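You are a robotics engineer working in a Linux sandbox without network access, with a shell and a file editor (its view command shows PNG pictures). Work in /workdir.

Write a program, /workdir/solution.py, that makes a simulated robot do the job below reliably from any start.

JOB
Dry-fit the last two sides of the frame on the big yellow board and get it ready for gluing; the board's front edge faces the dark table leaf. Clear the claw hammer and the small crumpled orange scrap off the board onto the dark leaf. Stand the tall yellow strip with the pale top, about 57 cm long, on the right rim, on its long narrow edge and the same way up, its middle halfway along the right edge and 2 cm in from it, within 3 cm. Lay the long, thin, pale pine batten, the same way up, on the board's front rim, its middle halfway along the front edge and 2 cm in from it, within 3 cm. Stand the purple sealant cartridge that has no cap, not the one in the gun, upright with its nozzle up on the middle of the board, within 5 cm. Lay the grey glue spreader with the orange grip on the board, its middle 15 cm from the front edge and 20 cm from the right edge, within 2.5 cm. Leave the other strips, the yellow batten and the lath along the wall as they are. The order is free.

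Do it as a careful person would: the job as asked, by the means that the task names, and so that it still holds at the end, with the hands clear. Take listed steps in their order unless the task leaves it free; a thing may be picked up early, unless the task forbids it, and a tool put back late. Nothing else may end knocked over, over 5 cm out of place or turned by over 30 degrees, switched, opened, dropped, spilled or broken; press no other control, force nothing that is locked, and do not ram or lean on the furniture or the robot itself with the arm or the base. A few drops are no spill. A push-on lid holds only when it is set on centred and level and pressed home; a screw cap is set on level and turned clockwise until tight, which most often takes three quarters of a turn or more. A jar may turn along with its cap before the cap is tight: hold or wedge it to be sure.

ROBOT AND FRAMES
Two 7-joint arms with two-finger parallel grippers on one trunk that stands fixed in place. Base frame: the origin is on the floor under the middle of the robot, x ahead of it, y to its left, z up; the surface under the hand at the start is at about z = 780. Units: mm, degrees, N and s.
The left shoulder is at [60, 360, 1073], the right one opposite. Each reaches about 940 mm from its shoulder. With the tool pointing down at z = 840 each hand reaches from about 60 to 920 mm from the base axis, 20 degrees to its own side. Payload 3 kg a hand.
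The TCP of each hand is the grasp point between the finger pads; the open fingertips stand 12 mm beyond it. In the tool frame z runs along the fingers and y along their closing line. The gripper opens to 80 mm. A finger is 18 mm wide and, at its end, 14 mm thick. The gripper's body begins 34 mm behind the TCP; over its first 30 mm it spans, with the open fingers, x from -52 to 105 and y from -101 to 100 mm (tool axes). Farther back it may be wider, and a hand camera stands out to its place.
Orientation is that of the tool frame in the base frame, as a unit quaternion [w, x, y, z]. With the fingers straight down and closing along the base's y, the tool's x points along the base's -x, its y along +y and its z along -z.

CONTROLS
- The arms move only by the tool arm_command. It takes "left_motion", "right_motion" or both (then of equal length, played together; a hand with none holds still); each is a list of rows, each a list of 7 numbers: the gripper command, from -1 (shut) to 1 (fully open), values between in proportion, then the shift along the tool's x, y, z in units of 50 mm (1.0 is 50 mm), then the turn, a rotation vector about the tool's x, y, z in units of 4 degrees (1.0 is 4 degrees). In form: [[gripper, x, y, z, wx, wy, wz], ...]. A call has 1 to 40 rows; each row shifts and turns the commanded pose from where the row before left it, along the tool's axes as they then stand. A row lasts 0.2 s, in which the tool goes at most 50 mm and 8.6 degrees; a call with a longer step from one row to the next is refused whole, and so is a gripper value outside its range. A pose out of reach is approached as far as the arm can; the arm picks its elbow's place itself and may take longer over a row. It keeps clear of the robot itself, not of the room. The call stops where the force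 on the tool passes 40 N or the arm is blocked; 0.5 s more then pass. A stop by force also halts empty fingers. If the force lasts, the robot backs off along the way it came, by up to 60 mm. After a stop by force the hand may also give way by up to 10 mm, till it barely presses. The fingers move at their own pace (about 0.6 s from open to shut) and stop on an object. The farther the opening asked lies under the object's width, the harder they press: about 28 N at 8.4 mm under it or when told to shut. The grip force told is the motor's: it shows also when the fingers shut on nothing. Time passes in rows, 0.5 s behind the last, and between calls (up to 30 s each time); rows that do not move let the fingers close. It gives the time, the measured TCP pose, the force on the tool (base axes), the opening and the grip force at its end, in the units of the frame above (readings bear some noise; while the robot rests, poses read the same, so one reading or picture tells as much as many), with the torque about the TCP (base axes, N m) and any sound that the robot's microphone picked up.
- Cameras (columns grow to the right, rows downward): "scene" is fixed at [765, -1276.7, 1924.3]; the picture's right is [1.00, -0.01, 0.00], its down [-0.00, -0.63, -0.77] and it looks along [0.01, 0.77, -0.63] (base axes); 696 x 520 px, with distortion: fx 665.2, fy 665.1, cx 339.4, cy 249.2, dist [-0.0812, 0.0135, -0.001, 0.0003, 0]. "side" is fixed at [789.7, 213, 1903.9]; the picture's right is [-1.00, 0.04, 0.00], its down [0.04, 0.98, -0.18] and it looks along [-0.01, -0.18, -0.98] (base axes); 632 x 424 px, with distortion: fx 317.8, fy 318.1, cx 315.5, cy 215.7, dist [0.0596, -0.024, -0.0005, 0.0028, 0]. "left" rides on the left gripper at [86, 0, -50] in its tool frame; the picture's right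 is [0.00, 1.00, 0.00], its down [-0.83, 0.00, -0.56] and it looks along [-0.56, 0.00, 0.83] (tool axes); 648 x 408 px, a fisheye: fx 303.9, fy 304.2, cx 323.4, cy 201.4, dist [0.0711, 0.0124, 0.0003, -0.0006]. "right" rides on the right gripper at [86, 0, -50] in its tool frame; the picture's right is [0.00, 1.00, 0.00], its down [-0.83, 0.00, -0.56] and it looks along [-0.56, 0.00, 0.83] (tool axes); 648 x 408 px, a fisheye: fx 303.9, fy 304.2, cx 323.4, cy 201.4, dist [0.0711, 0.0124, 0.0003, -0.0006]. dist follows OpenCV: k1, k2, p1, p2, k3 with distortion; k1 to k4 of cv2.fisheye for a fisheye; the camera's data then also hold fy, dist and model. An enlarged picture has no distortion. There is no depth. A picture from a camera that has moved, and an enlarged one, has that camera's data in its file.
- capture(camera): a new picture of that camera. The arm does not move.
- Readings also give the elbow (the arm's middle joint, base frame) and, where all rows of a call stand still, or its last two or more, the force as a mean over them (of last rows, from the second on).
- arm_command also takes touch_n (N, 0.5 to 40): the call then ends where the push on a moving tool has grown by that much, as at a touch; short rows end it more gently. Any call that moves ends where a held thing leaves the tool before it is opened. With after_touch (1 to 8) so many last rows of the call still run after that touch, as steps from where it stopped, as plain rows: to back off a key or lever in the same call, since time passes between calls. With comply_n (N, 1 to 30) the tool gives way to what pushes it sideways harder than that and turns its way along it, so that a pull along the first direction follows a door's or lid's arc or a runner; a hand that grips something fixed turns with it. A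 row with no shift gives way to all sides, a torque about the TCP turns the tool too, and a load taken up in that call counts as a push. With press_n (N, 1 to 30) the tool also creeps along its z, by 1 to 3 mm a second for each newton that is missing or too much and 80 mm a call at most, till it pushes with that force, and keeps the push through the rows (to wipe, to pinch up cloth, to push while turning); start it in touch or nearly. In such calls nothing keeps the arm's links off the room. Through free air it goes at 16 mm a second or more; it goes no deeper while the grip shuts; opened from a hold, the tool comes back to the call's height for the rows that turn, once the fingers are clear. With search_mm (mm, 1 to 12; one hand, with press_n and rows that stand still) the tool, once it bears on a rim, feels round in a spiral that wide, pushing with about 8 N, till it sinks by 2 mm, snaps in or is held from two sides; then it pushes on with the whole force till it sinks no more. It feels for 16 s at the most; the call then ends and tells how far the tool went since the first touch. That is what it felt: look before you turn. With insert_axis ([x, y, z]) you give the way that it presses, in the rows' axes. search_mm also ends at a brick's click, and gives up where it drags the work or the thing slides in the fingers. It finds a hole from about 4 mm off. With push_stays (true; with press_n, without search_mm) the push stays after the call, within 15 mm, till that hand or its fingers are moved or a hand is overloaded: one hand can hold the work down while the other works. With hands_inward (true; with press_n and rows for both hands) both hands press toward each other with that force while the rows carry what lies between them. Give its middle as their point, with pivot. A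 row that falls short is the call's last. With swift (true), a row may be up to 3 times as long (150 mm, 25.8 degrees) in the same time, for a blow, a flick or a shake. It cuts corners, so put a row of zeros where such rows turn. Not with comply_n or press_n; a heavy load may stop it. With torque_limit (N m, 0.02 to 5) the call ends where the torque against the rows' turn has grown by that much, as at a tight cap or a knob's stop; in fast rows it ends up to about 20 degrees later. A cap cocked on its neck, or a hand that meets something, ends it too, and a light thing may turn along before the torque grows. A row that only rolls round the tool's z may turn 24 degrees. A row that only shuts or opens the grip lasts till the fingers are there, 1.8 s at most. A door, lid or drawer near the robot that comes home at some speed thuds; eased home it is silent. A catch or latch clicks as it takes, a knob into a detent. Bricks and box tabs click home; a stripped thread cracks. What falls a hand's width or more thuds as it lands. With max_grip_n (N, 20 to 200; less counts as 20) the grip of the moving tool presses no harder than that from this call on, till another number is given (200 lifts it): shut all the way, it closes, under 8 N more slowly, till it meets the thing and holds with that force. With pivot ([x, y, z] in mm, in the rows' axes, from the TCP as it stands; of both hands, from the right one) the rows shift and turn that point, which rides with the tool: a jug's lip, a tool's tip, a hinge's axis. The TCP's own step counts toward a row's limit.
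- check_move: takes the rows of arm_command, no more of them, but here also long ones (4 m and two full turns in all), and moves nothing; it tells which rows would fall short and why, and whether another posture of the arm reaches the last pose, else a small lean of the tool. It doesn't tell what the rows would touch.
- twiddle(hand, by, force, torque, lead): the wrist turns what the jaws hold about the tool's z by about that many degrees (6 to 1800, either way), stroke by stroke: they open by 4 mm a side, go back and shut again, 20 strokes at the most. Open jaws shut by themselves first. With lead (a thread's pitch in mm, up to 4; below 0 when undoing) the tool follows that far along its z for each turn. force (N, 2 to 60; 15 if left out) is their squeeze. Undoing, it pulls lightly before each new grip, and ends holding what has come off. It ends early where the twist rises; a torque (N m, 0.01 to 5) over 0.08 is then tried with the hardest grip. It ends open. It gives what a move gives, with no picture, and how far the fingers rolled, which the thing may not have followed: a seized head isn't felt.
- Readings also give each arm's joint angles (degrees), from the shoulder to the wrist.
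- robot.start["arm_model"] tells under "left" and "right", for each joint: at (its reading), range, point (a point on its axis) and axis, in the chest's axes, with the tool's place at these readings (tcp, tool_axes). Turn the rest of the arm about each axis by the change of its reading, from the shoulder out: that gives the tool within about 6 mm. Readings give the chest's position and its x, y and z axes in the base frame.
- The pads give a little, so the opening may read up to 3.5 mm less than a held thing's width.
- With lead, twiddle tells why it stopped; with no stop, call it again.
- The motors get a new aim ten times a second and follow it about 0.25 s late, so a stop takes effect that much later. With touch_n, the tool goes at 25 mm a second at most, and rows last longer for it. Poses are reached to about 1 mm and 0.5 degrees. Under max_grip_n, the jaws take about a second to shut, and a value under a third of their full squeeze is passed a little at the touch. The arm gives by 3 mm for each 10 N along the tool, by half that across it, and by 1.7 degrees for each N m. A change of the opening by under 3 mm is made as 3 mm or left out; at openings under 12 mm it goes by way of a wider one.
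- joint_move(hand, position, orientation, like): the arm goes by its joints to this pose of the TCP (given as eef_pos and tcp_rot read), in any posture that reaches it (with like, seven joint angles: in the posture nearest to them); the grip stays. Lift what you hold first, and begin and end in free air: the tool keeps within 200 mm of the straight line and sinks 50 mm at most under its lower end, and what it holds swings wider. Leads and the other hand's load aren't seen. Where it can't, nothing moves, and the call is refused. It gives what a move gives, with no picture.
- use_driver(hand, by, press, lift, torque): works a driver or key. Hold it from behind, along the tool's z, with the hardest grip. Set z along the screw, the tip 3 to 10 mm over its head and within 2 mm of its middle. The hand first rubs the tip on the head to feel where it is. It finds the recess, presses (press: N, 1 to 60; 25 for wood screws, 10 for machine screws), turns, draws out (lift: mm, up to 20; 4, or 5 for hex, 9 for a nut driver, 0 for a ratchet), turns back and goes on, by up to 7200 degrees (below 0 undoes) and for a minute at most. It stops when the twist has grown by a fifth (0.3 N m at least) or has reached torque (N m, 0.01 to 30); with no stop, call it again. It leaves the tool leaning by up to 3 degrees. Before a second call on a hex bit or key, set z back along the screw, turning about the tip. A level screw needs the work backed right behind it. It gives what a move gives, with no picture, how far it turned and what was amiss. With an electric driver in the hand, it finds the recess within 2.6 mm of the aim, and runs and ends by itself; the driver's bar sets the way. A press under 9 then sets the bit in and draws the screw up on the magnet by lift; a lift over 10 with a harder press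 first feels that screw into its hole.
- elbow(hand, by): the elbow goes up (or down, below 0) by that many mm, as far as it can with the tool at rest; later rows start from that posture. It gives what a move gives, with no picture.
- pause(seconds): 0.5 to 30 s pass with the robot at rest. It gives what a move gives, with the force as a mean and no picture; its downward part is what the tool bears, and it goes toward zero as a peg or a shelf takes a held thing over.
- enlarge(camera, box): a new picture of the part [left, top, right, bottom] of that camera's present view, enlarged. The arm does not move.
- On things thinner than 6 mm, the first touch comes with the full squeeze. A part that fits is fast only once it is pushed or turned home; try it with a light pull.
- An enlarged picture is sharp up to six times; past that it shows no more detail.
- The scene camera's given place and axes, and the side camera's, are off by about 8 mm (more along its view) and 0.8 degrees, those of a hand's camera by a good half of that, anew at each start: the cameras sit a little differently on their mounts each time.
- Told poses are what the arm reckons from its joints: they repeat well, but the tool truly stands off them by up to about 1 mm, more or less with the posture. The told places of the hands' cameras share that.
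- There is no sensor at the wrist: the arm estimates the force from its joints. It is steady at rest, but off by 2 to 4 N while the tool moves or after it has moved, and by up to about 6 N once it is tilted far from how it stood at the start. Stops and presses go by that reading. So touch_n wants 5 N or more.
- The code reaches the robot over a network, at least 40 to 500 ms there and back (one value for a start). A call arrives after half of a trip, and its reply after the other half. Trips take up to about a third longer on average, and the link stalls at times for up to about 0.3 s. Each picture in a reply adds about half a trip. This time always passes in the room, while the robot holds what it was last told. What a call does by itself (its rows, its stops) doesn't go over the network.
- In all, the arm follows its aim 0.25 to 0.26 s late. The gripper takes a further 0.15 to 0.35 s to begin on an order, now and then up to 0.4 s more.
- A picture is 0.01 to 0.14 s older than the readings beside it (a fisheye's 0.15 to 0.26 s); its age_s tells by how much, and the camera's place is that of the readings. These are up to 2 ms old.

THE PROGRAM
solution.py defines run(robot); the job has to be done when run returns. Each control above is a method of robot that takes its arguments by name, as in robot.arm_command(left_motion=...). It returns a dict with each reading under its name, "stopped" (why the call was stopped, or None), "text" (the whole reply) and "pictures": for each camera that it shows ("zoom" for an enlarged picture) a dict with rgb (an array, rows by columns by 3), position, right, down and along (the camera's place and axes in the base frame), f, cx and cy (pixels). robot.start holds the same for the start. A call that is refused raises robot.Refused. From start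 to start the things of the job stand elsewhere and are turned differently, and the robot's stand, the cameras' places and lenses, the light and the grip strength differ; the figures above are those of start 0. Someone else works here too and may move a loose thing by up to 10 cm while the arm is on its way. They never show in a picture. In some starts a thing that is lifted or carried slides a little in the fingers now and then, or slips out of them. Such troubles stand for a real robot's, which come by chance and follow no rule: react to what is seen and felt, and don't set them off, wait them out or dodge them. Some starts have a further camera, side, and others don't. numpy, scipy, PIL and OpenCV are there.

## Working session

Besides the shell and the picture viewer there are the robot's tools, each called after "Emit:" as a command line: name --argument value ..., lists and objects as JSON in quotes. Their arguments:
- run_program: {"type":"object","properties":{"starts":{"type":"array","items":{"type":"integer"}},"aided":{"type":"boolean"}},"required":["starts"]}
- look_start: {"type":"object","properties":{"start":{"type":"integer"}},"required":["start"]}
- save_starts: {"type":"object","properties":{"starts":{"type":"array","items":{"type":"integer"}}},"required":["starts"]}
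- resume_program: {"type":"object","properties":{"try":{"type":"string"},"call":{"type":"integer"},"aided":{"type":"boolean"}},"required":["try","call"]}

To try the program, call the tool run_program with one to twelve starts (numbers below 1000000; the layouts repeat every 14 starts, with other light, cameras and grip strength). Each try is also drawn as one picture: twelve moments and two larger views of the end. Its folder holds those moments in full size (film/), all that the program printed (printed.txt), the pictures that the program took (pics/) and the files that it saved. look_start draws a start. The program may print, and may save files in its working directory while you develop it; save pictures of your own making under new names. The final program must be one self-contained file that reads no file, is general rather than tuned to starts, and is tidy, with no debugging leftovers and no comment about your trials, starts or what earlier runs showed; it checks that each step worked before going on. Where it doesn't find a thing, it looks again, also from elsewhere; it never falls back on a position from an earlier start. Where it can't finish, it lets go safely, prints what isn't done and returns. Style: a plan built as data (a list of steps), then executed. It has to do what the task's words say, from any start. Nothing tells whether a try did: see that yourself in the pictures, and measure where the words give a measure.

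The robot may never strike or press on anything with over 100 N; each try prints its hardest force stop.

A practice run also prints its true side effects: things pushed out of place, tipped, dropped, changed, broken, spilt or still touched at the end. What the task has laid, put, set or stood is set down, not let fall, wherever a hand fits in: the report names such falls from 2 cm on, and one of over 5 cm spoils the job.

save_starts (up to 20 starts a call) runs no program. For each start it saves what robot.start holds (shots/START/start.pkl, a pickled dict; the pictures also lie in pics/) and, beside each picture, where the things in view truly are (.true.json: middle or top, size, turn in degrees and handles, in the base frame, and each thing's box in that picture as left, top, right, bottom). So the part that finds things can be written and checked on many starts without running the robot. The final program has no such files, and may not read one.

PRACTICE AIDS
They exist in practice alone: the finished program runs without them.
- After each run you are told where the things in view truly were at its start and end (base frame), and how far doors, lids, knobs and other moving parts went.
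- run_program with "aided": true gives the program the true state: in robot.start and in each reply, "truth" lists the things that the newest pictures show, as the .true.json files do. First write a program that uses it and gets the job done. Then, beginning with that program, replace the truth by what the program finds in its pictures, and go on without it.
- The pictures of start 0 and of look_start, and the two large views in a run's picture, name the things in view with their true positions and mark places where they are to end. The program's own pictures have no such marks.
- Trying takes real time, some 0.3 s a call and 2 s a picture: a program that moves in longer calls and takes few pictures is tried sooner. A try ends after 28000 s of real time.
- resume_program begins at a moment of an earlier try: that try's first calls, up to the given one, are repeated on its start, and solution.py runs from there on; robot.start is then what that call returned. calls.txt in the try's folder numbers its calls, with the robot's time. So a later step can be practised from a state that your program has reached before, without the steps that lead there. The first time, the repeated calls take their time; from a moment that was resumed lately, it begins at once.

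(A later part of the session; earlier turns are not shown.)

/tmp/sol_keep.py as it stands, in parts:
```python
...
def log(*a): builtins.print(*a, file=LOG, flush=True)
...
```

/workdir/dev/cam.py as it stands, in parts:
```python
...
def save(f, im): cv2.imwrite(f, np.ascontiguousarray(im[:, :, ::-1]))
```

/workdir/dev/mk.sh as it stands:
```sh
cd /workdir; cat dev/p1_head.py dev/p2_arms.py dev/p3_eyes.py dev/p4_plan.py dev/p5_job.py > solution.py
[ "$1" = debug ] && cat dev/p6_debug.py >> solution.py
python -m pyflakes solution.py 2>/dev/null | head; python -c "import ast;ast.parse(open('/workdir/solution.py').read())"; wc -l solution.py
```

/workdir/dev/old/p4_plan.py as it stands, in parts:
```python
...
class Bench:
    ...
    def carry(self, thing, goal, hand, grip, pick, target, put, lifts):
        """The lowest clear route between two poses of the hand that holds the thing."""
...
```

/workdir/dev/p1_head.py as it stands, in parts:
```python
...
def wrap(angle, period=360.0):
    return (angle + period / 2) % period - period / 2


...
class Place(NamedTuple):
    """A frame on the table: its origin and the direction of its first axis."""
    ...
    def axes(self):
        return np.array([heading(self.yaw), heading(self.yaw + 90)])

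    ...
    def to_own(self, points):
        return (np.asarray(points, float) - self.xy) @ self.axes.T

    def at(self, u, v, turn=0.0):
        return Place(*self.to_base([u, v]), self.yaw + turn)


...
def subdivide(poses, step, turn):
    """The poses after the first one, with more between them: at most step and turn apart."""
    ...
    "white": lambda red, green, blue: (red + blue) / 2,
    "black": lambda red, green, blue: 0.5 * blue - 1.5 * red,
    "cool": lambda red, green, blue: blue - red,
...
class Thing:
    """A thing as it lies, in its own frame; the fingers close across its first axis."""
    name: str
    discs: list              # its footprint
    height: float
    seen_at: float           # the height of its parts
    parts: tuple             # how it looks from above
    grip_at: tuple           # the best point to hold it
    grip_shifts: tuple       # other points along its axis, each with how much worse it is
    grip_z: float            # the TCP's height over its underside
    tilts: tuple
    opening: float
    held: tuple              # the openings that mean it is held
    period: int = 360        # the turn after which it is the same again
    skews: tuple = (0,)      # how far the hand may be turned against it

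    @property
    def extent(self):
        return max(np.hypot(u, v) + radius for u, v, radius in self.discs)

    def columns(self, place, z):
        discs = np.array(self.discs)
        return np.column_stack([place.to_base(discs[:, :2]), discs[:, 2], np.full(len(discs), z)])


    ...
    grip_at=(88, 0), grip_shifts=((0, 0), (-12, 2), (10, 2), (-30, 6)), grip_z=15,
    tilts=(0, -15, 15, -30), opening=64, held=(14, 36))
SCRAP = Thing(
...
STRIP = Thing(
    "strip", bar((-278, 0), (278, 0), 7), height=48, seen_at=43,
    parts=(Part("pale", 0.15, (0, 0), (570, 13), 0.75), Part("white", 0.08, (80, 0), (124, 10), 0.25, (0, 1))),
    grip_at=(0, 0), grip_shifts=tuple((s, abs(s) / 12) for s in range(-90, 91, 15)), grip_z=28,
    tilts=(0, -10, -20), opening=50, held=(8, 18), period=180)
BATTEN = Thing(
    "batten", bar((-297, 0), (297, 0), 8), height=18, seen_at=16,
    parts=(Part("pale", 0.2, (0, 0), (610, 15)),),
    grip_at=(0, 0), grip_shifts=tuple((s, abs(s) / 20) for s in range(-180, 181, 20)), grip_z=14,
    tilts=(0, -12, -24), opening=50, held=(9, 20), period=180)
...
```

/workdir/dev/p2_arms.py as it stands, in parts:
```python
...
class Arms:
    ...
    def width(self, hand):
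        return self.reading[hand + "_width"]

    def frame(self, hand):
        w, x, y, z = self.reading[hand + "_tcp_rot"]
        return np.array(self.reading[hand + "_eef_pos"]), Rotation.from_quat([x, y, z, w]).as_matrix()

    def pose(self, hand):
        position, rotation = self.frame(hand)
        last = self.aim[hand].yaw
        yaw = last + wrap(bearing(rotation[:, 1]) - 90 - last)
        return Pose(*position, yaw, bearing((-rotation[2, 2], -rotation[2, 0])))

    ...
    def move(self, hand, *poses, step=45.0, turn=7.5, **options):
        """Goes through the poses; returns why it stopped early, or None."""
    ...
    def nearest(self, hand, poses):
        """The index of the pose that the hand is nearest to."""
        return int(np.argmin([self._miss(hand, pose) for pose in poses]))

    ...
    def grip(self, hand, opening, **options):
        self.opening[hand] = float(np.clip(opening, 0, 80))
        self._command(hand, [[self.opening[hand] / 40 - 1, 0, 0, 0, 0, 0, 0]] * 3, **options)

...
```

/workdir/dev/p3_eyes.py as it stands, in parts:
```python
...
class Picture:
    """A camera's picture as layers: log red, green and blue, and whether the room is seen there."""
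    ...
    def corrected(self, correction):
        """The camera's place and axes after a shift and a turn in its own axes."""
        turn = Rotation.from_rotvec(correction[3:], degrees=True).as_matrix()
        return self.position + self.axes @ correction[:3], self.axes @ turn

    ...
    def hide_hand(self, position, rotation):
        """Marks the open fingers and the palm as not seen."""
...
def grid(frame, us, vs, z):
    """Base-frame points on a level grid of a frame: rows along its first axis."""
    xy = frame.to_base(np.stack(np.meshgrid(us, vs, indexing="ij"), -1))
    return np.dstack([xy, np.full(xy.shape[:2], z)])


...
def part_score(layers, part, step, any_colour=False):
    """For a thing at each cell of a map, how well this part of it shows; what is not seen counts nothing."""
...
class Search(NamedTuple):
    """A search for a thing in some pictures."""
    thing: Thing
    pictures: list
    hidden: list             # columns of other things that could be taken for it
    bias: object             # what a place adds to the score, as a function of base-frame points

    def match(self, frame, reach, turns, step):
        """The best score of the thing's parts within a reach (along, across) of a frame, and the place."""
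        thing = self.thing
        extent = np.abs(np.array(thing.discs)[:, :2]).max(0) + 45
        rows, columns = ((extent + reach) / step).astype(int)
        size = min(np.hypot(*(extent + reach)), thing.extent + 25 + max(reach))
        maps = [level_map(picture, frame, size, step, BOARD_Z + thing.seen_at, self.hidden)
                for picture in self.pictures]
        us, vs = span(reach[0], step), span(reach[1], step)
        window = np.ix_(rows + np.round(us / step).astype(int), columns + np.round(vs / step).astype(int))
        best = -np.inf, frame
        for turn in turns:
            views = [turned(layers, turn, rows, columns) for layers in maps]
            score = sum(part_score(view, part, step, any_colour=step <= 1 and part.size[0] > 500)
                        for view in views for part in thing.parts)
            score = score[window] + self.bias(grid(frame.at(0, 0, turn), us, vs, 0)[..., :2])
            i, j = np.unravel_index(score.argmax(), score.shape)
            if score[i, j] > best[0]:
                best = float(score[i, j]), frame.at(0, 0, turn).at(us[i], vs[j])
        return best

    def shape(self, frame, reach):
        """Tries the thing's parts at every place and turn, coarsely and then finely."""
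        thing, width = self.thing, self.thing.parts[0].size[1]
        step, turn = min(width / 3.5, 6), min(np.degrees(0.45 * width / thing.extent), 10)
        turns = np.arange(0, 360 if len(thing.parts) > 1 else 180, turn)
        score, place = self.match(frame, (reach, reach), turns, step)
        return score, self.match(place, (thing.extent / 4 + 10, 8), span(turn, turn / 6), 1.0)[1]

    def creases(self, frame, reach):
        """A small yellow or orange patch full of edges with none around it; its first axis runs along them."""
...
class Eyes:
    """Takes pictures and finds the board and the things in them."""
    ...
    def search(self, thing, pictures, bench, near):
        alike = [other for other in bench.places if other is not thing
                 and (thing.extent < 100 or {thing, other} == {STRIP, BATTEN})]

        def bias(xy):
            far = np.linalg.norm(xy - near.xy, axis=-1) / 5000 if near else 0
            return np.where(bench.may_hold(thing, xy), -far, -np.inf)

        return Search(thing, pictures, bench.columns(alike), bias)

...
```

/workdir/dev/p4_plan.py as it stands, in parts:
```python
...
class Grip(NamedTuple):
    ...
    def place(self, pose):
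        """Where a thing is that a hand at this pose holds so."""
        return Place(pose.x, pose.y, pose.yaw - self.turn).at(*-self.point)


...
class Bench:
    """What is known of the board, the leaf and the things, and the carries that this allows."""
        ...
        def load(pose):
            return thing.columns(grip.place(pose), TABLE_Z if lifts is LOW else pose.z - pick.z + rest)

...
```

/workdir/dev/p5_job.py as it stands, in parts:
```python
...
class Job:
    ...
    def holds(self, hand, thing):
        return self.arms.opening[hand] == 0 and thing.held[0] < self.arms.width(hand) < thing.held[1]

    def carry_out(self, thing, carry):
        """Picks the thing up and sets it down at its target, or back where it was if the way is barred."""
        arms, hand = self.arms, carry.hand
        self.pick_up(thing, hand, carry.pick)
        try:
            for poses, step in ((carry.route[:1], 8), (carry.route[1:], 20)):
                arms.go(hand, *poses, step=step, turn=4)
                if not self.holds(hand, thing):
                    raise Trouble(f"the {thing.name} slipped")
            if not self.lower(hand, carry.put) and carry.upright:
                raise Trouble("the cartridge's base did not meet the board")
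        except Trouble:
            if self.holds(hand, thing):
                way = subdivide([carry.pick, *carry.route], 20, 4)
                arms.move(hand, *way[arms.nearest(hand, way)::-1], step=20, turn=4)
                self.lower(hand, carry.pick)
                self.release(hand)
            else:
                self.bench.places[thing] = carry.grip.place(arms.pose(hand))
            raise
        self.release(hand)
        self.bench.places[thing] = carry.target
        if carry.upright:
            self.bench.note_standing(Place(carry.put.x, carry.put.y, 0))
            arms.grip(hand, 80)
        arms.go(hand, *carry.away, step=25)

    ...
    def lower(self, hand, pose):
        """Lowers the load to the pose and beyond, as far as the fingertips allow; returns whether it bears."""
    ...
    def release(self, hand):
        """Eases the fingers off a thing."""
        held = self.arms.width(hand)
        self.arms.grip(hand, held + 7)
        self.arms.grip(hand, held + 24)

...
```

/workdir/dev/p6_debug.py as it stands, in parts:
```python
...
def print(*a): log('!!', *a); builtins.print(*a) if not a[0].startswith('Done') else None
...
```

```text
truly, at the start (base frame, mm): claw hammer middle [733.0, 117.0, 798.0], turned -129.0 degrees; dark table leaf top [379.0, 250.0, 780.0], turned -90.0 degrees; creased film scrap middle [895.0, 210.0, 789.0], its own corners [[875.0, 223.0, 784.0], [888.0, 187.0, 784.0], [915.0, 197.0, 784.0], [902.0, 233.0, 784.0]], 82% lying open; yellow frame strip middle [849.0, 258.0, 810.0], turned 176.0 degrees; right rim strip on the yellow board top [822.0, -168.0, 784.0], turned -90.0 degrees; thin pine batten middle [859.0, -3.0, 797.0], turned -157.0 degrees; front rim on the yellow board top [583.0,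 211.0, 784.0], turned -90.0 degrees; sealant cartridge middle [805.0, -223.0, 803.0], turned -94.0 degrees; yellow board top [822.0, 211.0, 784.0], turned -90.0 degrees; plastic glue spreader middle [476.0, -153.0, 787.0], turned 95.0 degrees; red nozzle cap middle [566.0, -374.0, 808.0], turned -180.0 degrees; washer middle [825.0, -335.0, 827.0], turned -90.0 degrees; washer middle [849.0, -305.0, 827.0], turned -90.0 degrees; nut middle [835.0, -380.0, 830.0], turned -70.0 degrees; desk stand drawer middle [850.0, -352.0, 798.0], slid to 0.0 (shut 0.0, open 100.0); wing nut middle [868.0, -396.0, 836.0], turned -30.0 degrees
truly, at the end (base frame, mm): claw hammer middle [352.0, 421.0, 794.0], turned -91.0 degrees; dark table leaf top [379.0, 250.0, 780.0], turned -90.0 degrees; creased film scrap middle [383.0, 688.0, 786.0], its own corners [[385.0, 673.0, 780.0], [393.0, 679.0, 780.0], [378.0, 703.0, 780.0], [373.0, 697.0, 781.0]], 21% lying open; yellow frame strip middle [824.0, -167.0, 804.0], turned -1.0 degrees; right rim strip on the yellow board top [823.0, -168.0, 784.0], turned -90.0 degrees; thin pine batten middle [583.0, 212.0, 791.0], turned -90.0 degrees; front rim on the yellow board top [583.0, 211.0, 784.0], turned -90.0 degrees; sealant cartridge middle [825.0, 210.0, 941.0], turned 49.0 degrees; yellow board top [823.0, 211.0, 784.0], turned -90.0 degrees; plastic glue spreader middle [722.0, 5.0, 791.0], turned 90.0 degrees; gun trigger middle [501.0, -700.0, 800.0], turned to -0.0 degrees (shut 0.0, open 26.0); caulking gun middle [517.0, -618.0, 802.0], turned 90.0 degrees; loaded sealant cartridge middle [567.0, -525.0, 808.0], turned -180.0 degrees; gun push rod middle [567.0, -750.0, 809.0], slid to 0.0 (shut -40.0, open 150.0); gun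 release tab middle [582.0, -757.0, 811.0], turned to -0.0 degrees (shut 0.0, open 18.0); short chipboard strip middle [653.0, 623.0, 808.0], turned 180.0 degrees
truly, parts that move: desk stand drawer slides from 0 (shut) to 100 (open) mm: 0 at the start, 0 to 0 on the way, 0 at the end; gun trigger turns from 0 (shut) to 26 (open) degrees: -0 at the start, -0 to -0 on the way, -0 at the end; gun push rod slides from -40 (shut) to 150 (open) mm: 0 at the start, 0 to 0 on the way, 0 at the end; gun release tab turns from 0 (shut) to 18 (open) degrees: -0 at the start, -0 to -0 on the way, -0 at the end; left clip handle turns from 0 (shut) to 142 (open) degrees: 0 at the start, 0 to 0 on the way, 0 at the end; right clip handle turns from 0 (shut) to 142 (open) degrees: 0 at the start, 0 to 0 on the way, 0 at the end
Done: clear the hammer onto the leaf.
Done: take the cartridge away from the right rim.
Done: set the strip aside, so that it and the batten need not cross.
Done: clear the scrap onto the leaf.
Done: lay the batten on the front rim.
Done: stand the strip on the right rim.
Done: lay the spreader on the board.
Done: stand the cartridge on the middle of the board.

start 77004: the program ran to its end; ended at 587 s after 215 calls; force stops 0; side effects: none; picture: runs/025_start77004/film.png
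truly, at the start (base frame, mm): claw hammer middle [683.0, 67.0, 798.0], turned -129.0 degrees; dark table leaf top [329.0, 200.0, 780.0], turned -90.0 degrees; creased film scrap middle [845.0, 160.0, 789.0], its own corners [[825.0, 173.0, 784.0], [838.0, 137.0, 784.0], [865.0, 147.0, 784.0], [852.0, 183.0, 784.0]], 82% lying open; yellow frame strip middle [799.0, 208.0, 810.0], turned 176.0 degrees; right rim strip on the yellow board top [772.0, -218.0, 784.0], turned -90.0 degrees; thin pine batten middle [809.0, -53.0, 797.0], turned -157.0 degrees; front rim on the yellow board top [533.0, 160.0, 784.0], turned -90.0 degrees; sealant cartridge middle [755.0, -273.0, 803.0], turned -94.0 degrees; yellow board top [773.0, 160.0, 784.0], turned -90.0 degrees; plastic glue spreader middle [454.0, -293.0, 787.0], turned 128.0 degrees; red nozzle cap middle [516.0, -424.0, 808.0], turned -180.0 degrees; yellow board middle [773.0, 160.0, 782.0], turned -90.0 degrees; washer middle [775.0, -385.0, 827.0], turned -90.0 degrees; washer middle [799.0, -355.0, 827.0], turned -90.0 degrees; nut middle [785.0, -430.0, 830.0], turned -70.0 degrees; desk stand drawer middle [800.0, -402.0, 798.0], slid to 0.0 (shut 0.0, open 100.0)
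truly, at the end (base frame, mm): claw hammer middle [300.0, 420.0, 794.0], turned -90.0 degrees; dark table leaf top [329.0, 200.0, 780.0], turned -90.0 degrees; creased film scrap middle [330.0, 687.0, 786.0], its own corners [[331.0, 672.0, 781.0], [339.0, 678.0, 780.0], [325.0, 702.0, 780.0], [321.0, 697.0, 780.0]], 21% lying open; yellow frame strip middle [771.0, -216.0, 804.0], turned 0.0 degrees; right rim strip on the yellow board top [772.0, -218.0, 784.0], turned -90.0 degrees; thin pine batten middle [534.0, 161.0, 791.0], turned -90.0 degrees; front rim on the yellow board top [533.0, 160.0, 784.0], turned -90.0 degrees; sealant cartridge middle [775.0, 161.0, 941.0], turned 42.0 degrees; yellow board top [773.0, 160.0, 784.0], turned -90.0 degrees; plastic glue spreader middle [665.0, -40.0, 791.0], turned 180.0 degrees; caulking gun middle [467.0, -668.0, 802.0], turned 90.0 degrees; gun trigger middle [451.0, -750.0, 800.0], turned to -0.0 degrees (shut 0.0, open 26.0); loaded sealant cartridge middle [517.0, -576.0, 808.0], turned -180.0 degrees; gun push rod middle [517.0, -800.0, 809.0], slid to 0.0 (shut -40.0, open 150.0); gun release tab middle [532.0, -808.0, 811.0], turned to -0.0 degrees (shut 0.0, open 18.0); short chipboard strip middle [603.0, 573.0, 808.0], turned 180.0 degrees
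truly, parts that move: desk stand drawer slides from 0 (shut) to 100 (open) mm: 0 at the start, 0 to 0 on the way, 0 at the end; gun trigger turns from 0 (shut) to 26 (open) degrees: -0 at the start, -0 to -0 on the way, -0 at the end; gun push rod slides from -40 (shut) to 150 (open) mm: 0 at the start, 0 to 0 on the way, 0 at the end; gun release tab turns from 0 (shut) to 18 (open) degrees: -0 at the start, -0 to -0 on the way, -0 at the end; left clip handle turns from 0 (shut) to 142 (open) degrees: 0 at the start, 0 to 0 on the way, 0 at the end; right clip handle turns from 0 (shut) to 142 (open) degrees: 0 at the start, 0 to 0 on the way, 0 at the end
Done: clear the hammer onto the leaf.
Done: take the cartridge away from the right rim.
Done: set the strip aside, so that it and the batten need not cross.
Done: clear the scrap onto the leaf.
Done: lay the batten on the front rim.
Done: stand the strip on the right rim.
Done: lay the spreader on the board.
Done: stand the cartridge on the middle of the board.

start 918283: the program ran to its end; ended at 568 s after 219 calls; force stops 0; side effects: none; picture: runs/025_start918283/film.png
truly, at the start (base frame, mm): claw hammer middle [683.0, 117.0, 798.0], turned -129.0 degrees; dark table leaf top [328.0, 250.0, 780.0], turned -90.0 degrees; creased film scrap middle [845.0, 210.0, 789.0], its own corners [[825.0, 223.0, 784.0], [838.0, 187.0, 784.0], [865.0, 197.0, 784.0], [852.0, 233.0, 784.0]], 82% lying open; yellow frame strip middle [799.0, 258.0, 810.0], turned 176.0 degrees; right rim strip on the yellow board top [772.0, -168.0, 784.0], turned -90.0 degrees; thin pine batten middle [809.0, -3.0, 797.0], turned -157.0 degrees; front rim on the yellow board top [533.0, 211.0, 784.0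], turned -90.0 degrees; sealant cartridge middle [755.0, -223.0, 803.0], turned -94.0 degrees; yellow board top [772.0, 211.0, 784.0], turned -90.0 degrees; plastic glue spreader middle [454.0, -281.0, 787.0], turned -67.0 degrees; washer middle [799.0, -305.0, 827.0], turned -90.0 degrees; washer middle [775.0, -335.0, 827.0], turned -90.0 degrees; red nozzle cap middle [516.0, -374.0, 808.0], turned -180.0 degrees; nut middle [785.0, -380.0, 830.0], turned -70.0 degrees; desk stand drawer middle [800.0, -352.0, 798.0], slid to 0.0 (shut 0.0, open 100.0); left clip handle middle [881.0, -364.0, 872.0], turned to 0.0 degrees (shut 0.0, open 142.0)
truly, at the end (base frame, mm): claw hammer middle [300.0, 419.0, 794.0], turned -90.0 degrees; dark table leaf top [328.0, 250.0, 780.0], turned -90.0 degrees; creased film scrap middle [328.0, 690.0, 786.0], its own corners [[334.0, 676.0, 780.0], [338.0, 681.0, 781.0], [324.0, 705.0, 780.0], [318.0, 699.0, 780.0]], 19% lying open; yellow frame strip middle [769.0, -164.0, 804.0], turned 0.0 degrees; right rim strip on the yellow board top [773.0, -168.0, 784.0], turned -90.0 degrees; thin pine batten middle [534.0, 210.0, 791.0], turned -90.0 degrees; front rim on the yellow board top [533.0, 210.0, 784.0], turned -90.0 degrees; sealant cartridge middle [772.0, 212.0, 941.0], turned 48.0 degrees; yellow board top [772.0, 211.0, 784.0], turned -90.0 degrees; plastic glue spreader middle [664.0, 4.0, 791.0], turned 0.0 degrees; gun trigger middle [451.0, -700.0, 800.0], turned to -0.0 degrees (shut 0.0, open 26.0); caulking gun middle [467.0, -618.0, 802.0], turned 90.0 degrees; loaded sealant cartridge middle [517.0, -525.0, 808.0], turned -180.0 degrees; gun push rod middle [517.0, -750.0, 809.0], slid to 0.0 (shut -40.0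, open 150.0); gun release tab middle [532.0, -757.0, 811.0], turned to -0.0 degrees (shut 0.0, open 18.0); short chipboard strip middle [603.0, 623.0, 808.0], turned 180.0 degrees
truly, parts that move: desk stand drawer slides from 0 (shut) to 100 (open) mm: 0 at the start, 0 to 0 on the way, 0 at the end; left clip handle turns from 0 (shut) to 142 (open) degrees: 0 at the start, 0 to 0 on the way, 0 at the end; gun trigger turns from 0 (shut) to 26 (open) degrees: -0 at the start, -0 to -0 on the way, -0 at the end; gun release tab turns from 0 (shut) to 18 (open) degrees: -0 at the start, -0 to -0 on the way, -0 at the end; third started nail slides from 0 (shut) to 21 (open) mm: 0 at the start, 0 to 0 on the way, 0 at the end; right clip handle turns from 0 (shut) to 142 (open) degrees: 0 at the start, 0 to 0 on the way, 0 at the end; second started nail slides from 0 (shut) to 21 (open) mm: 0 at the start, 0 to 0 on the way, 0 at the end; first started nail slides from 0 (shut) to 21 (open) mm: 0 at the start, 0 to 0 on the way, 0 at the end
Done: clear the hammer onto the leaf.
Done: take the cartridge away from the right rim.
Done: set the strip aside, so that it and the batten need not cross.
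Done: clear the scrap onto the leaf.
Done: lay the batten on the front rim.
Done: stand the strip on the right rim.
Done: lay the spreader on the board.
Done: stand the cartridge on the middle of the board.
```

View /workdir/runs/025_start500017/film.png

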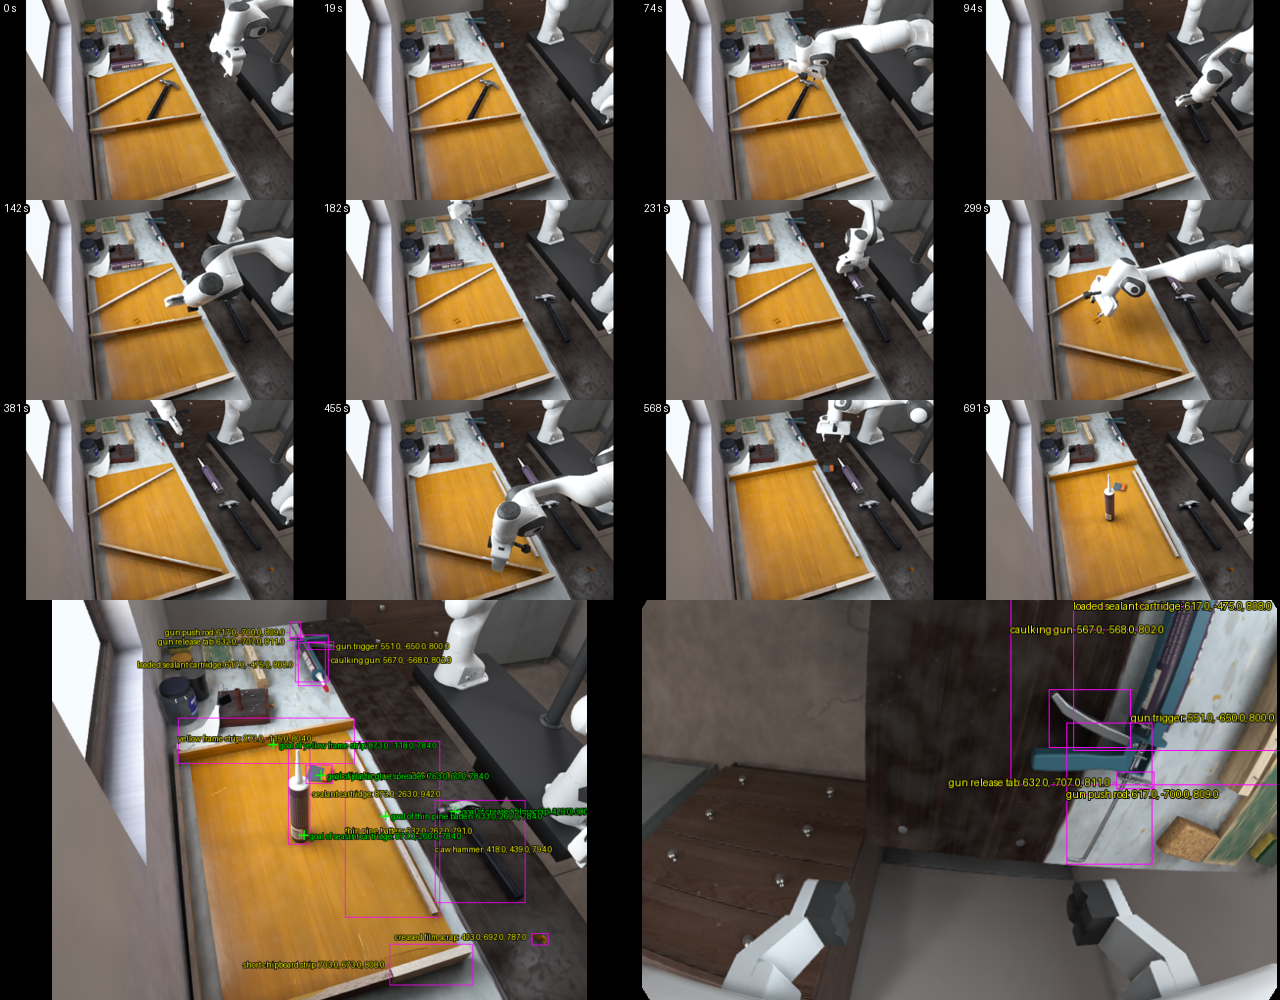

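```bash
cd /workdir/runs/025_start500017; ls . film; ls pics | head -30 | tr '\n' ' '; head -75 calls.txt | awk '{printf "%s:%s:%s ", $1,$2,substr($4,1,5)}'
```

```text
.:
calls.txt
film
film.png
pics
printed.txt
solution.py

film:
00_0s.png
01_19s.png
02_74s.png
03_94s.png
04_142s.png
05_182s.png
06_231s.png
07_299s.png
08_381s.png
09_455s.png
10_568s.png
11_691s.png
000_left.json 000_left.png 000_right.json 000_right.png 000_scene.json 000_scene.png 000_side.json 000_side.png 001_scene.json 001_scene.png 002_side.json 002_side.png 006_left.json 006_left.png 010_left.json 010_left.png 014_right.json 014_right.png 018_right.json 018_right.png 024_left.json 024_left.png 028_left.json 028_left.png 045_left.json 045_left.png 047_left.json 047_left.png 051_left.json 051_left.png 1:0.1:captu 2:0.2:captu 3:4.7:arm_c 4:7.5:arm_c 5:7.6:captu 6:14.2:arm_c 7:15.2:arm_c 8:15.3:captu 9:19.5:arm_c 10:23.6:arm_c 11:23.7:captu 12:30.3:arm_c 13:31.5:arm_c 14:31.5:captu 15:57.8:arm_c 16:64.4:arm_c 17:69.1:arm_c 18:69.2:captu 19:73.8:arm_c 20:73.9:check 21:73.9:captu 22:75.9:arm_c 23:78.7:arm_c 24:80.7:arm_c 25:81.7:arm_c 26:88.2:arm_c 27:88.8:arm_c 28:90.0:arm_c 29:92.0:arm_c 30:93.6:arm_c 31:95.2:arm_c 32:96.5:arm_c 33:99.7:arm_c 34:99.8:captu 35:103.2:arm_c 36:103.2:captu 37:126.9:arm_c 38:127.0:check 39:127.1:captu 40:128.9:arm_c 41:131.9:arm_c 42:133.9:arm_c 43:134.9:arm_c 44:136.5:arm_c 45:137.9:arm_c 46:142.1:arm_c 47:142.2:captu 48:149.3:arm_c 49:149.5:check 50:149.6:captu 51:151.4:arm_c 52:154.4:arm_c 53:156.6:arm_c 54:157.7:arm_c 55:159.3:arm_c 56:160.7:arm_c 57:164.8:arm_c 58:164.9:captu 59:170.3:arm_c 60:175.3:joint 61:182.1:arm_c 62:184.3:arm_c 63:184.3:captu 64:188.8:arm_c 65:188.9:check 66:189.0:captu 67:190.8:arm_c 68:193.8:arm_c 69:195.4:arm_c 70:196.2:arm_c 71:198.0:arm_c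 72:199.6:arm_c 73:200.9:arm_c 74:202.3:arm_c 75:203.7:arm_c 
```

```bash
cd /workdir/runs/025_start500017; ls pics/*.png | sed -n 10,20p | tr '\n' ' '; python - <<'E'
from PIL import Image; import glob, numpy as np
fs=sorted(glob.glob('pics/*.png'))[11:17]
ims=[np.array(Image.open(f).convert('RGB').resize((486,306))) for f in fs]
f=[np.array(Image.open('film/03_94s.png').convert('RGB'))]
Image.fromarray(np.vstack([np.hstack(ims[:3]),np.hstack(ims[3:])])).save('/tmp/a.png'); print(fs)
E
cd /workdir; cp solution.py /tmp/final1.py; cat > solution.py <<'E'
def run(robot):
    R = robot.start
    print(R['text'][:900])
    print([t for t in R.get('truth', []) if 'hammer' in t['name']])
    for c in ('left','side'):
        R = robot.capture(camera=c); print([t for t in R.get('truth', []) if 'hammer' in t['name']])
E
```

```text
pics/018_right.png pics/024_left.png pics/028_left.png pics/045_left.png pics/047_left.png pics/051_left.png pics/061_left.png pics/064_left.png pics/074_left.png pics/081_right.png pics/084_right.png ['pics/028_left.png', 'pics/045_left.png', 'pics/047_left.png', 'pics/051_left.png', 'pics/061_left.png', 'pics/064_left.png']
```

View /tmp/a.png

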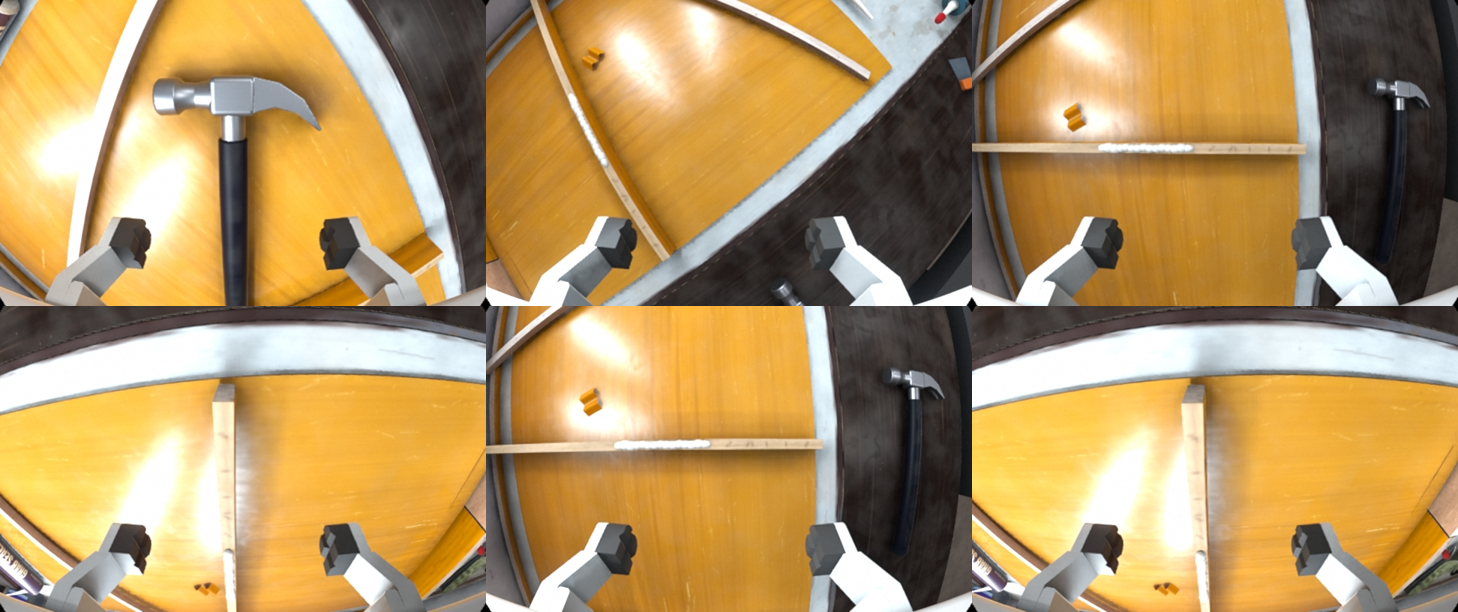

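Emit:
resume_program --try "025_start500017" --call 26 --aided true

```text
start 500017: the program ran to its end; ended at 89 s after 2 calls; force stops 1, the hardest at 40 N; side effects: none; picture: runs/026_start500017/film.png
truly, at the start (base frame, mm): claw hammer middle [783.0, 167.0, 798.0], turned -129.0 degrees; dark table leaf top [429.0, 300.0, 780.0], turned -90.0 degrees; creased film scrap middle [945.0, 260.0, 789.0], its own corners [[925.0, 273.0, 784.0], [938.0, 237.0, 784.0], [965.0, 247.0, 784.0], [952.0, 283.0, 784.0]], 82% lying open; yellow frame strip middle [899.0, 308.0, 810.0], turned 176.0 degrees; right rim strip on the yellow board top [872.0, -118.0, 784.0], turned -90.0 degrees; thin pine batten middle [909.0, 47.0, 797.0], turned -157.0 degrees; front rim on the yellow board top [633.0, 261.0, 784.0], turned -90.0 degrees; sealant cartridge middle [855.0, -173.0, 803.0], turned -94.0 degrees; yellow board top [872.0, 261.0, 784.0], turned -90.0 degrees; plastic glue spreader middle [493.0, -313.0, 787.0], turned 67.0 degrees; red nozzle cap middle [616.0, -324.0, 808.0], turned -180.0 degrees; washer middle [875.0, -285.0, 827.0], turned -90.0 degrees; washer middle [899.0, -255.0, 827.0], turned -90.0 degrees; nut middle [885.0, -330.0, 830.0], turned -70.0 degrees; desk stand drawer middle [900.0, -302.0, 798.0], slid to 0.0 (shut 0.0, open 100.0); wing nut middle [918.0, -346.0, 836.0], turned -30.0 degrees
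truly, at the end (base frame, mm): claw hammer middle [431.0, 389.0, 794.0], turned -95.0 degrees; dark table leaf top [429.0, 300.0, 780.0], turned -90.0 degrees; creased film scrap middle [945.0, 260.0, 789.0], its own corners [[925.0, 273.0, 784.0], [938.0, 237.0, 784.0], [965.0, 247.0, 784.0], [952.0, 283.0, 784.0]], 82% lying open; yellow frame strip middle [899.0, 308.0, 810.0], turned 176.0 degrees; right rim strip on the yellow board top [872.0, -118.0, 784.0], turned -90.0 degrees; thin pine batten middle [909.0, 47.0, 797.0], turned -157.0 degrees; front rim on the yellow board top [633.0, 261.0, 784.0], turned -90.0 degrees; sealant cartridge middle [855.0, -173.0, 803.0], turned -94.0 degrees; yellow board top [872.0, 261.0, 784.0], turned -90.0 degrees; plastic glue spreader middle [493.0, -313.0, 787.0], turned 67.0 degrees; gun trigger middle [551.0, -650.0, 800.0], turned to -0.0 degrees (shut 0.0, open 26.0); caulking gun middle [567.0, -568.0, 802.0], turned 90.0 degrees; gun push rod middle [617.0, -700.0, 809.0], slid to 0.0 (shut -40.0, open 150.0); gun release tab middle [632.0, -707.0, 811.0], turned to -0.0 degrees (shut 0.0, open 18.0); loaded sealant cartridge middle [617.0, -475.0, 808.0], turned -180.0 degrees; yellow board middle [872.0, 261.0, 782.0], turned -90.0 degrees
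truly, parts that move: desk stand drawer slides from 0 (shut) to 100 (open) mm: 0 at the start, 0 to 0 on the way, 0 at the end; gun trigger turns from 0 (shut) to 26 (open) degrees: -0 at the start, -0 to -0 on the way, -0 at the end; gun push rod slides from -40 (shut) to 150 (open) mm: 0 at the start, 0 to 0 on the way, 0 at the end; gun release tab turns from 0 (shut) to 18 (open) degrees: -0 at the start, -0 to -0 on the way, -0 at the end; left clip handle turns from 0 (shut) to 142 (open) degrees: 0 at the start, 0 to 0 on the way, 0 at the end; right clip handle turns from 0 (shut) to 142 (open) degrees: 0 at the start, 0 to 0 on the way, 0 at the end
time_s: 88.2
left_eef_pos: [430.7, 318.5, 812.5]
left_tcp_rot: [-0.09, -0.69, 0.712, -0.095]
left_contact_force: [-0.6, -3.3, 1.6]
left_ft_torque: [0.23, -0.08, -0.03]
left_width: 26.6
left_grip_force: 0.0
left_joint angles: [-55.3, 13.6, 56.3, 160.1, 17.3, 12.7, 71.6]
left_elbow: [184.1, 418.1, 1369.0]
right_eef_pos: [391.2, -650.9, 1060.6]
right_tcp_rot: [0.001, 0.937, -0.35, -0.001]
right_contact_force: [0.4, -0.3, 0.8]
right_ft_torque: [0.0, 0.2, 0.01]
right_width: 80.0
right_grip_force: 0.0
right_joint angles: [-38.3, -17.7, -2.8, 139.3, -1.1, 58.4, -179.3]
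right_elbow: [44.0, -352.0, 1399.2]
left joints allow a turn about the tool's z of: [340.0, -60.0]
chest position: [-0.1, -0.1, 1073.1]
chest axes: [[1.0, 0.0, 0.0], [0.0, 1.0, 0.0001], [0.0, -0.0001, 1.0]]
stops so far: 1, the hardest at 40 N
stopped in row 29 (left hand): the force on the tool passed its limit at 40 N (the read
[{'name': 'claw hammer', 'centre': [433.0, 388.0, 794.0], 'size': [310.0, 124.0, 28.0], 'yaw': -95.0, 'tilt': 1, 'foot_top_z': [777.0, 810.0]}]
[{'name': 'claw hammer', 'centre': [431.0, 389.0, 794.0], 'size': [310.0, 124.0, 28.0], 'yaw': -95.0, 'tilt': 1, 'foot_top_z': [777.0, 810.0]}]
[{'name': 'claw hammer', 'centre': [431.0, 389.0, 794.0], 'size': [310.0, 124.0, 28.0], 'yaw': -95.0, 'tilt': 1, 'foot_top_z': [777.0, 810.0]}]
```

```bash
cd /workdir; cp /tmp/final1.py solution.py; python - <<'E'
import glob,re,collections
W=collections.defaultdict(list)
for d in glob.glob('runs/019_*')+glob.glob('runs/022_*'):
    th=None
    for l in open(d+'/log.txt'):
        m=re.match(r'  find (\w+)',l)
        if m: th=m.group(1)
        m=re.match(r'    picked dz \S+ w (\S+) (\S+)',l)
        if m: W[th].append((float(m.group(1)),float(m.group(2))))
for k,v in W.items(): print(k,len(v),'w',sorted(x[0] for x in v)[:7],max(x[0] for x in v),'F',sorted(x[1] for x in v)[:4])
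E
cat > dev/neg.py <<'E'
# false detections: look for each thing in pictures taken for the others
import sys, glob, pickle, collections, importlib.util, numpy as np, multiprocessing as mp, cv2
cv2.setNumThreads(1)
spec=importlib.util.spec_from_file_location('S',sys.argv[1]); S=importlib.util.module_from_spec(spec); sys.modules['S']=S; spec.loader.exec_module(S)
TH={t.name:t for t in S.THINGS}; WHICH=sys.argv[2].split(',')
def pic(P,i,cal):
    p=S.Picture(P[i],P[i]['camera']); rot=p.axes@np.linalg.inv(np.column_stack([[0,1,0],[-.829,0,-.559],[-.559,0,.829]])); pos=p.position-rot@S.CAMERA_IN_TOOL
    p.position,p.axes=p.corrected(cal[2][p.camera]); p.hide_hand(pos,rot); return p
def job(d):
    P,C,cal=pickle.load(open(d+'/seen.pkl','rb')); b=S.Bench(None,S.Place(*cal[0]),cal[1]); E=S.Eyes(None,None); out=[]; seen=set()
    for name,idx,places,near,res in C:
        if len(idx)>1 or not near or not res: continue
        places=dict(places); places[name]=res; p=pic(P,idx[0],cal); near=S.Place(*near)
        for n in WHICH:
            t=TH[n]; key=(n,name,round(res[0]/60),round(res[1]/60))
            if n not in places or key in seen: continue
            seen.add(key)
            b.places={TH[k]:S.Place(*v) for k,v in places.items() if k!=n}
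            s=E.search(t,[p],b,near); sc,q=s.shape(near,140) if t.parts else s.creases(near,140)
            dist=np.linalg.norm(q.xy-np.array(places[n][:2])); ang=abs(S.wrap(q.yaw-places[n][2],180))
            kind='pos' if n==name else 'other' if dist<60 or (t.extent>100 and ang<8 and abs(q.to_own(places[n][:2])[1])<20) else 'neg'
            out.append((n,kind,round(sc,2),d[-3:],idx[0],name,int(dist)))
    return out
if __name__=='__main__':
    dirs=sorted(glob.glob('/workdir/runs/022_*'))[::int(sys.argv[3])]
    R=sum(mp.Pool(2).map(job,dirs),[])
    for n in WHICH:
        pos=sorted(r[2:] for r in R if r[0]==n and r[1]=='pos'); neg=sorted((r[2:] for r in R if r[0]==n and r[1]=='neg'),reverse=True)
        print(n,'POS',len(pos),[p[0] for p in pos[:5]],'med',pos[len(pos)//2][0],'far',[p for p in pos if p[-1]>12][:3]); print('   NEG',len(neg),'over',sum(x[0]>S.LEAST_SCORE for x in neg),neg[:5])
E
time python dev/neg.py solution.py hammer,cartridge,spreader,scrap,strip,batten 3
```

```text
hammer 19 w [23.4, 23.5, 23.5, 23.5, 23.5, 23.6, 23.7] 23.9 F [23.9, 24.2, 28.6, 29.5]
cartridge 54 w [45.1, 45.1, 45.1, 45.1, 45.1, 45.2, 45.2] 45.8 F [23.7, 23.7, 23.9, 24.0]
strip 53 w [12.7, 12.7, 12.7, 12.7, 12.7, 12.7, 12.7] 13.0 F [23.7, 23.7, 23.8, 23.8]
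scrap 18 w [1.5, 1.5, 1.6, 1.6, 1.6, 1.7, 1.7] 2.0 F [6.4, 7.1, 8.3, 12.8]
batten 18 w [14.3, 14.3, 14.3, 14.4, 14.4, 14.5, 14.5] 14.7 F [23.9, 24.5, 29.0, 29.3]
spreader 24 w [0.0, 0.0, 12.9, 21.0, 21.0, 21.0, 21.1] 49.6 F [0.1, 18.5, 24.0, 24.0]
hammer POS 8 [0.25, 0.28, 0.36, 0.37, 0.56] med 0.56 far []
   NEG 53 over 18 [(0.34, '147', 14, 'strip', 553), (0.33, '143', 14, 'strip', 594), (0.33, '143', 13, 'cartridge', 287), (0.3, '150', 14, 'strip', 632), (0.29, '140', 14, 'strip', 590)]
cartridge POS 12 [0.39, 0.41, 0.42, 0.44, 0.45] med 0.46 far []
   NEG 50 over 11 [(0.35, '150', 8, 'hammer', 907), (0.34, '140', 8, 'hammer', 845), (0.32, '147', 8, 'hammer', 717), (0.26, '147', 22, 'batten', 199), (0.26, '147', 6, 'hammer', 368)]
spreader POS 9 [0.38, 0.46, 0.49, 0.5, 0.53] med 0.53 far []
   NEG 55 over 27 [(0.23, '150', 20, 'batten', 437), (0.23, '147', 25, 'strip', 493), (0.23, '147', 17, 'scrap', 702), (0.23, '143', 17, 'scrap', 557), (0.22, '140', 19, 'scrap', 581)]
scrap POS 9 [0.35, 0.38, 0.38, 0.39, 0.43] med 0.43 far []
   NEG 51 over 5 [(0.24, '143', 23, 'strip', 409), (0.23, '147', 16, 'strip', 350), (0.22, '150', 16, 'strip', 351), (0.22, '143', 16, 'strip', 352), (0.22, '140', 18, 'strip', 349)]
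strip POS 18 [0.3, 0.32, 0.36, 0.37, 0.38] med 0.43 far []
   NEG 45 over 9 [(0.27, '147', 13, 'cartridge', 457), (0.25, '143', 13, 'cartridge', 477), (0.2, '140', 13, 'cartridge', 515), (0.19, '143', 8, 'hammer', 489), (0.19, '140', 8, 'hammer', 488)]
batten POS 8 [0.57, 0.57, 0.58, 0.58, 0.62] med 0.62 far []
   NEG 45 over 2 [(0.25, '143', 13, 'cartridge', 516), (0.21, '147', 13, 'cartridge', 468), (0.15, '140', 13, 'cartridge', 478), (0.14, '150', 13, 'cartridge', 502), (0.09, '140', 8, 'hammer', 678)]
real	1m45.894s
user	3m24.236s
sys	0m3.295s
```

```bash
cd /workdir; python - <<'E'
def sub(p, a, b):
    s=open(p).read(); assert s.count(a)==1,(p,a,s.count(a)); open(p,'w').write(s.replace(a,b))
sub('dev/p1_head.py','"black": lambda red, green, blue: 0.5 * blue - 1.5 * red,','"black": lambda red, green, blue: 0.5 * np.maximum(blue - red, -0.3) - np.minimum(red, 4.7),')
sub('dev/p3_eyes.py','''        alike = [other for other in bench.places if other is not thing
                 and (thing.extent < 100 or {thing, other} == {STRIP, BATTEN})]

''','')
sub('dev/p3_eyes.py','bench.columns(alike), bias)','bench.columns([other for other in bench.places if other is not thing]), bias)')
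sub('dev/neg.py',"out.append((n,kind,round(sc,2),d[-3:],idx[0],name,int(dist)))",
"""step=min(t.parts[0].size[1]/3.5,6) if t.parts else 0
            parts=[round(s._replace(thing=S.replace(t,parts=(pt,)),bias=lambda xy:0).match(q,(step,step),[0],step)[0]/pt.weight,2) for pt in t.parts]
            out.append((n,kind,round(sc,2),parts,d[-3:],idx[0],name[:3],np.round(b.board.to_own(q.xy)).astype(int).tolist(),int(dist)))""")
sub('dev/neg.py',"'far',[p for p in pos if p[-1]>12][:3]); print('   NEG',len(neg),'over',sum(x[0]>S.LEAST_SCORE for x in neg),neg[:5])",
"""'far',[p for p in pos if p[-1]>12][:3],'parts min',np.min([p[1] for p in pos],0)); print('   NEG',len(neg),'over',sum(x[0]>S.LEAST_SCORE for x in neg))
        for x in [x for x in neg if x[0]>0.12][:40][::max(1,sum(x[0]>0.12 for x in neg)//6)]: print('     ',*x)""")
E
sh dev/mk.sh; time python dev/neg.py solution.py hammer,cartridge,spreader,scrap,strip,batten 3
```

```text
1263 solution.py
hammer POS 8 [0.25, 0.29, 0.36, 0.37, 0.53] med 0.53 far [] parts min [0.15 0.43]
   NEG 54 over 2
      0.18 [0.0, 0.44] 140 13 car [-439, -83] 283
      0.15 [-0.08, 0.49] 143 20 bat [120, -204] 706
      0.15 [-0.08, 0.47] 150 20 bat [119, -204] 750
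      0.14 [0.0, 0.4] 143 27 str [123, -353] 805
      0.14 [-0.08, 0.5] 140 22 bat [118, -206] 697
      0.13 [0.0, 0.4] 147 27 str [119, -347] 747
      0.13 [0.0, 0.3] 147 14 str [115, 53] 554
cartridge POS 12 [0.39, 0.41, 0.42, 0.44, 0.45] med 0.46 far [] parts min [0.4 0.3]
   NEG 49 over 0
spreader POS 9 [0.38, 0.46, 0.49, 0.5, 0.53] med 0.53 far [] parts min [0.16 0.61]
   NEG 55 over 27
      0.23 [0.0, 0.66] 143 17 scr [162, -122] 557
      0.21 [0.0, 0.6] 150 14 str [169, 2] 574
      0.2 [0.0, 0.59] 143 8 ham [-292, 298] 619
      0.2 [-0.02, 0.58] 150 17 scr [117, -4] 525
      0.17 [0.0, 0.49] 143 23 str [61, 270] 722
      0.15 [0.0, 0.39] 147 27 str [74, -324] 512
      0.13 [0.0, 0.4] 140 29 str [-118, -337] 241
scrap POS 9 [0.35, 0.38, 0.38, 0.39, 0.43] med 0.43 far [] parts min []
   NEG 51 over 5
      0.24 [] 143 23 str [-59, 328] 409
      0.22 [] 150 16 str [-57, 328] 351
      0.22 [] 140 18 str [-57, 327] 349
      0.15 [] 147 6 ham [-18, -203] 220
      0.14 [] 143 6 ham [0, -198] 208
      0.13 [] 143 28 spr [-257, -323] 821
strip POS 18 [0.29, 0.32, 0.36, 0.37, 0.38] med 0.43 far [] parts min [0.33 0.18]
   NEG 44 over 0
batten POS 8 [0.57, 0.57, 0.58, 0.58, 0.62] med 0.62 far [] parts min [0.57]
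   NEG 44 over 0
real	1m50.830s
user	3m35.658s
sys	0m3.061s
```

```bash
cd /workdir; python - <<'E'
def sub(p, a, b):
    s=open(p).read(); assert s.count(a)==1,(p,a,s.count(a)); open(p,'w').write(s.replace(a,b))
e='dev/p3_eyes.py'
sub(e,'''            score = sum(part_score(view, part, step, any_colour=step <= 1 and part.size[0] > 500)
                        for view in views for part in thing.parts)
            score = score[window] + self.bias(grid(frame.at(0, 0, turn), us, vs, 0)[..., :2])
''','''            parts = [sum(part_score(view, part, step, any_colour=step <= 1 and part.size[0] > 500) for view in views)
                     for part in thing.parts]
            score = np.minimum(sum(parts), 7 * parts[0])        # the lesser parts alone do not make the thing
            score = score[window] + self.bias(grid(frame.at(0, 0, turn), us, vs, 0)[..., :2])
''')
sub(e,"    hidden: list             # columns of other things that could be taken for it","    hidden: list             # columns of the other things, lest they be taken for it")
j='dev/p5_job.py'
sub(j,'''        return self.arms.opening[hand] == 0 and thing.held[0] < self.arms.width(hand) < thing.held[1]
''','''        return self.arms.reading[hand + "_grip_force"] > 2 and thing.held[0] < self.arms.width(hand) < thing.held[1]
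''')
sub(j,'''            if self.holds(hand, thing):
                way = subdivide([carry.pick, *carry.route], 20, 4)
                arms.move(hand, *way[arms.nearest(hand, way)::-1], step=20, turn=4)
                self.lower(hand, carry.pick)
                self.release(hand)
            else:
                self.bench.places[thing] = carry.grip.place(arms.pose(hand))
            raise
''','''            way = subdivide([carry.pick, *carry.route], 20, 4)
            if self.holds(hand, thing) and not arms.move(hand, *way[arms.nearest(hand, way)::-1], step=20, turn=4):
                self.lower(hand, carry.pick)
                self.release(hand)
            self.bench.places[thing] = carry.grip.place(arms.pose(hand))
            raise
''')
h='dev/p1_head.py'
sub(h,"opening=64, held=(14, 36))","opening=64, held=(18, 36))")
sub(h,"    parts: tuple             # how it looks from above","    parts: tuple             # how it looks from above, the main part first")
E
sh dev/mk.sh; awk 'length>120' solution.py; time python dev/neg.py solution.py hammer,spreader 1
```

```text
1262 solution.py
hammer POS 24 [0.25, 0.28, 0.28, 0.28, 0.29] med 0.52 far [] parts min [0.15 0.42]
   NEG 145 over 0
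      0.14 [0.14, 0.21] 152 19 scr [-433, 325] 165
spreader POS 27 [0.38, 0.4, 0.44, 0.46, 0.48] med 0.53 far [] parts min [0.16 0.43]
   NEG 158 over 1
      0.22 [0.07, 0.61] 141 17 scr [161, -38] 571
      0.15 [0.21, 0.19] 147 34 str [34, -517] 350
      0.14 [0.12, 0.2] 149 27 str [22, -513] 340
      0.14 [0.1, 0.32] 140 8 ham [-570, 243] 660
      0.13 [0.12, 0.2] 144 27 str [20, -514] 344
      0.13 [0.08, 0.17] 148 27 str [20, -513] 396
real	0m43.554s
user	1m23.095s
sys	0m1.440s
```

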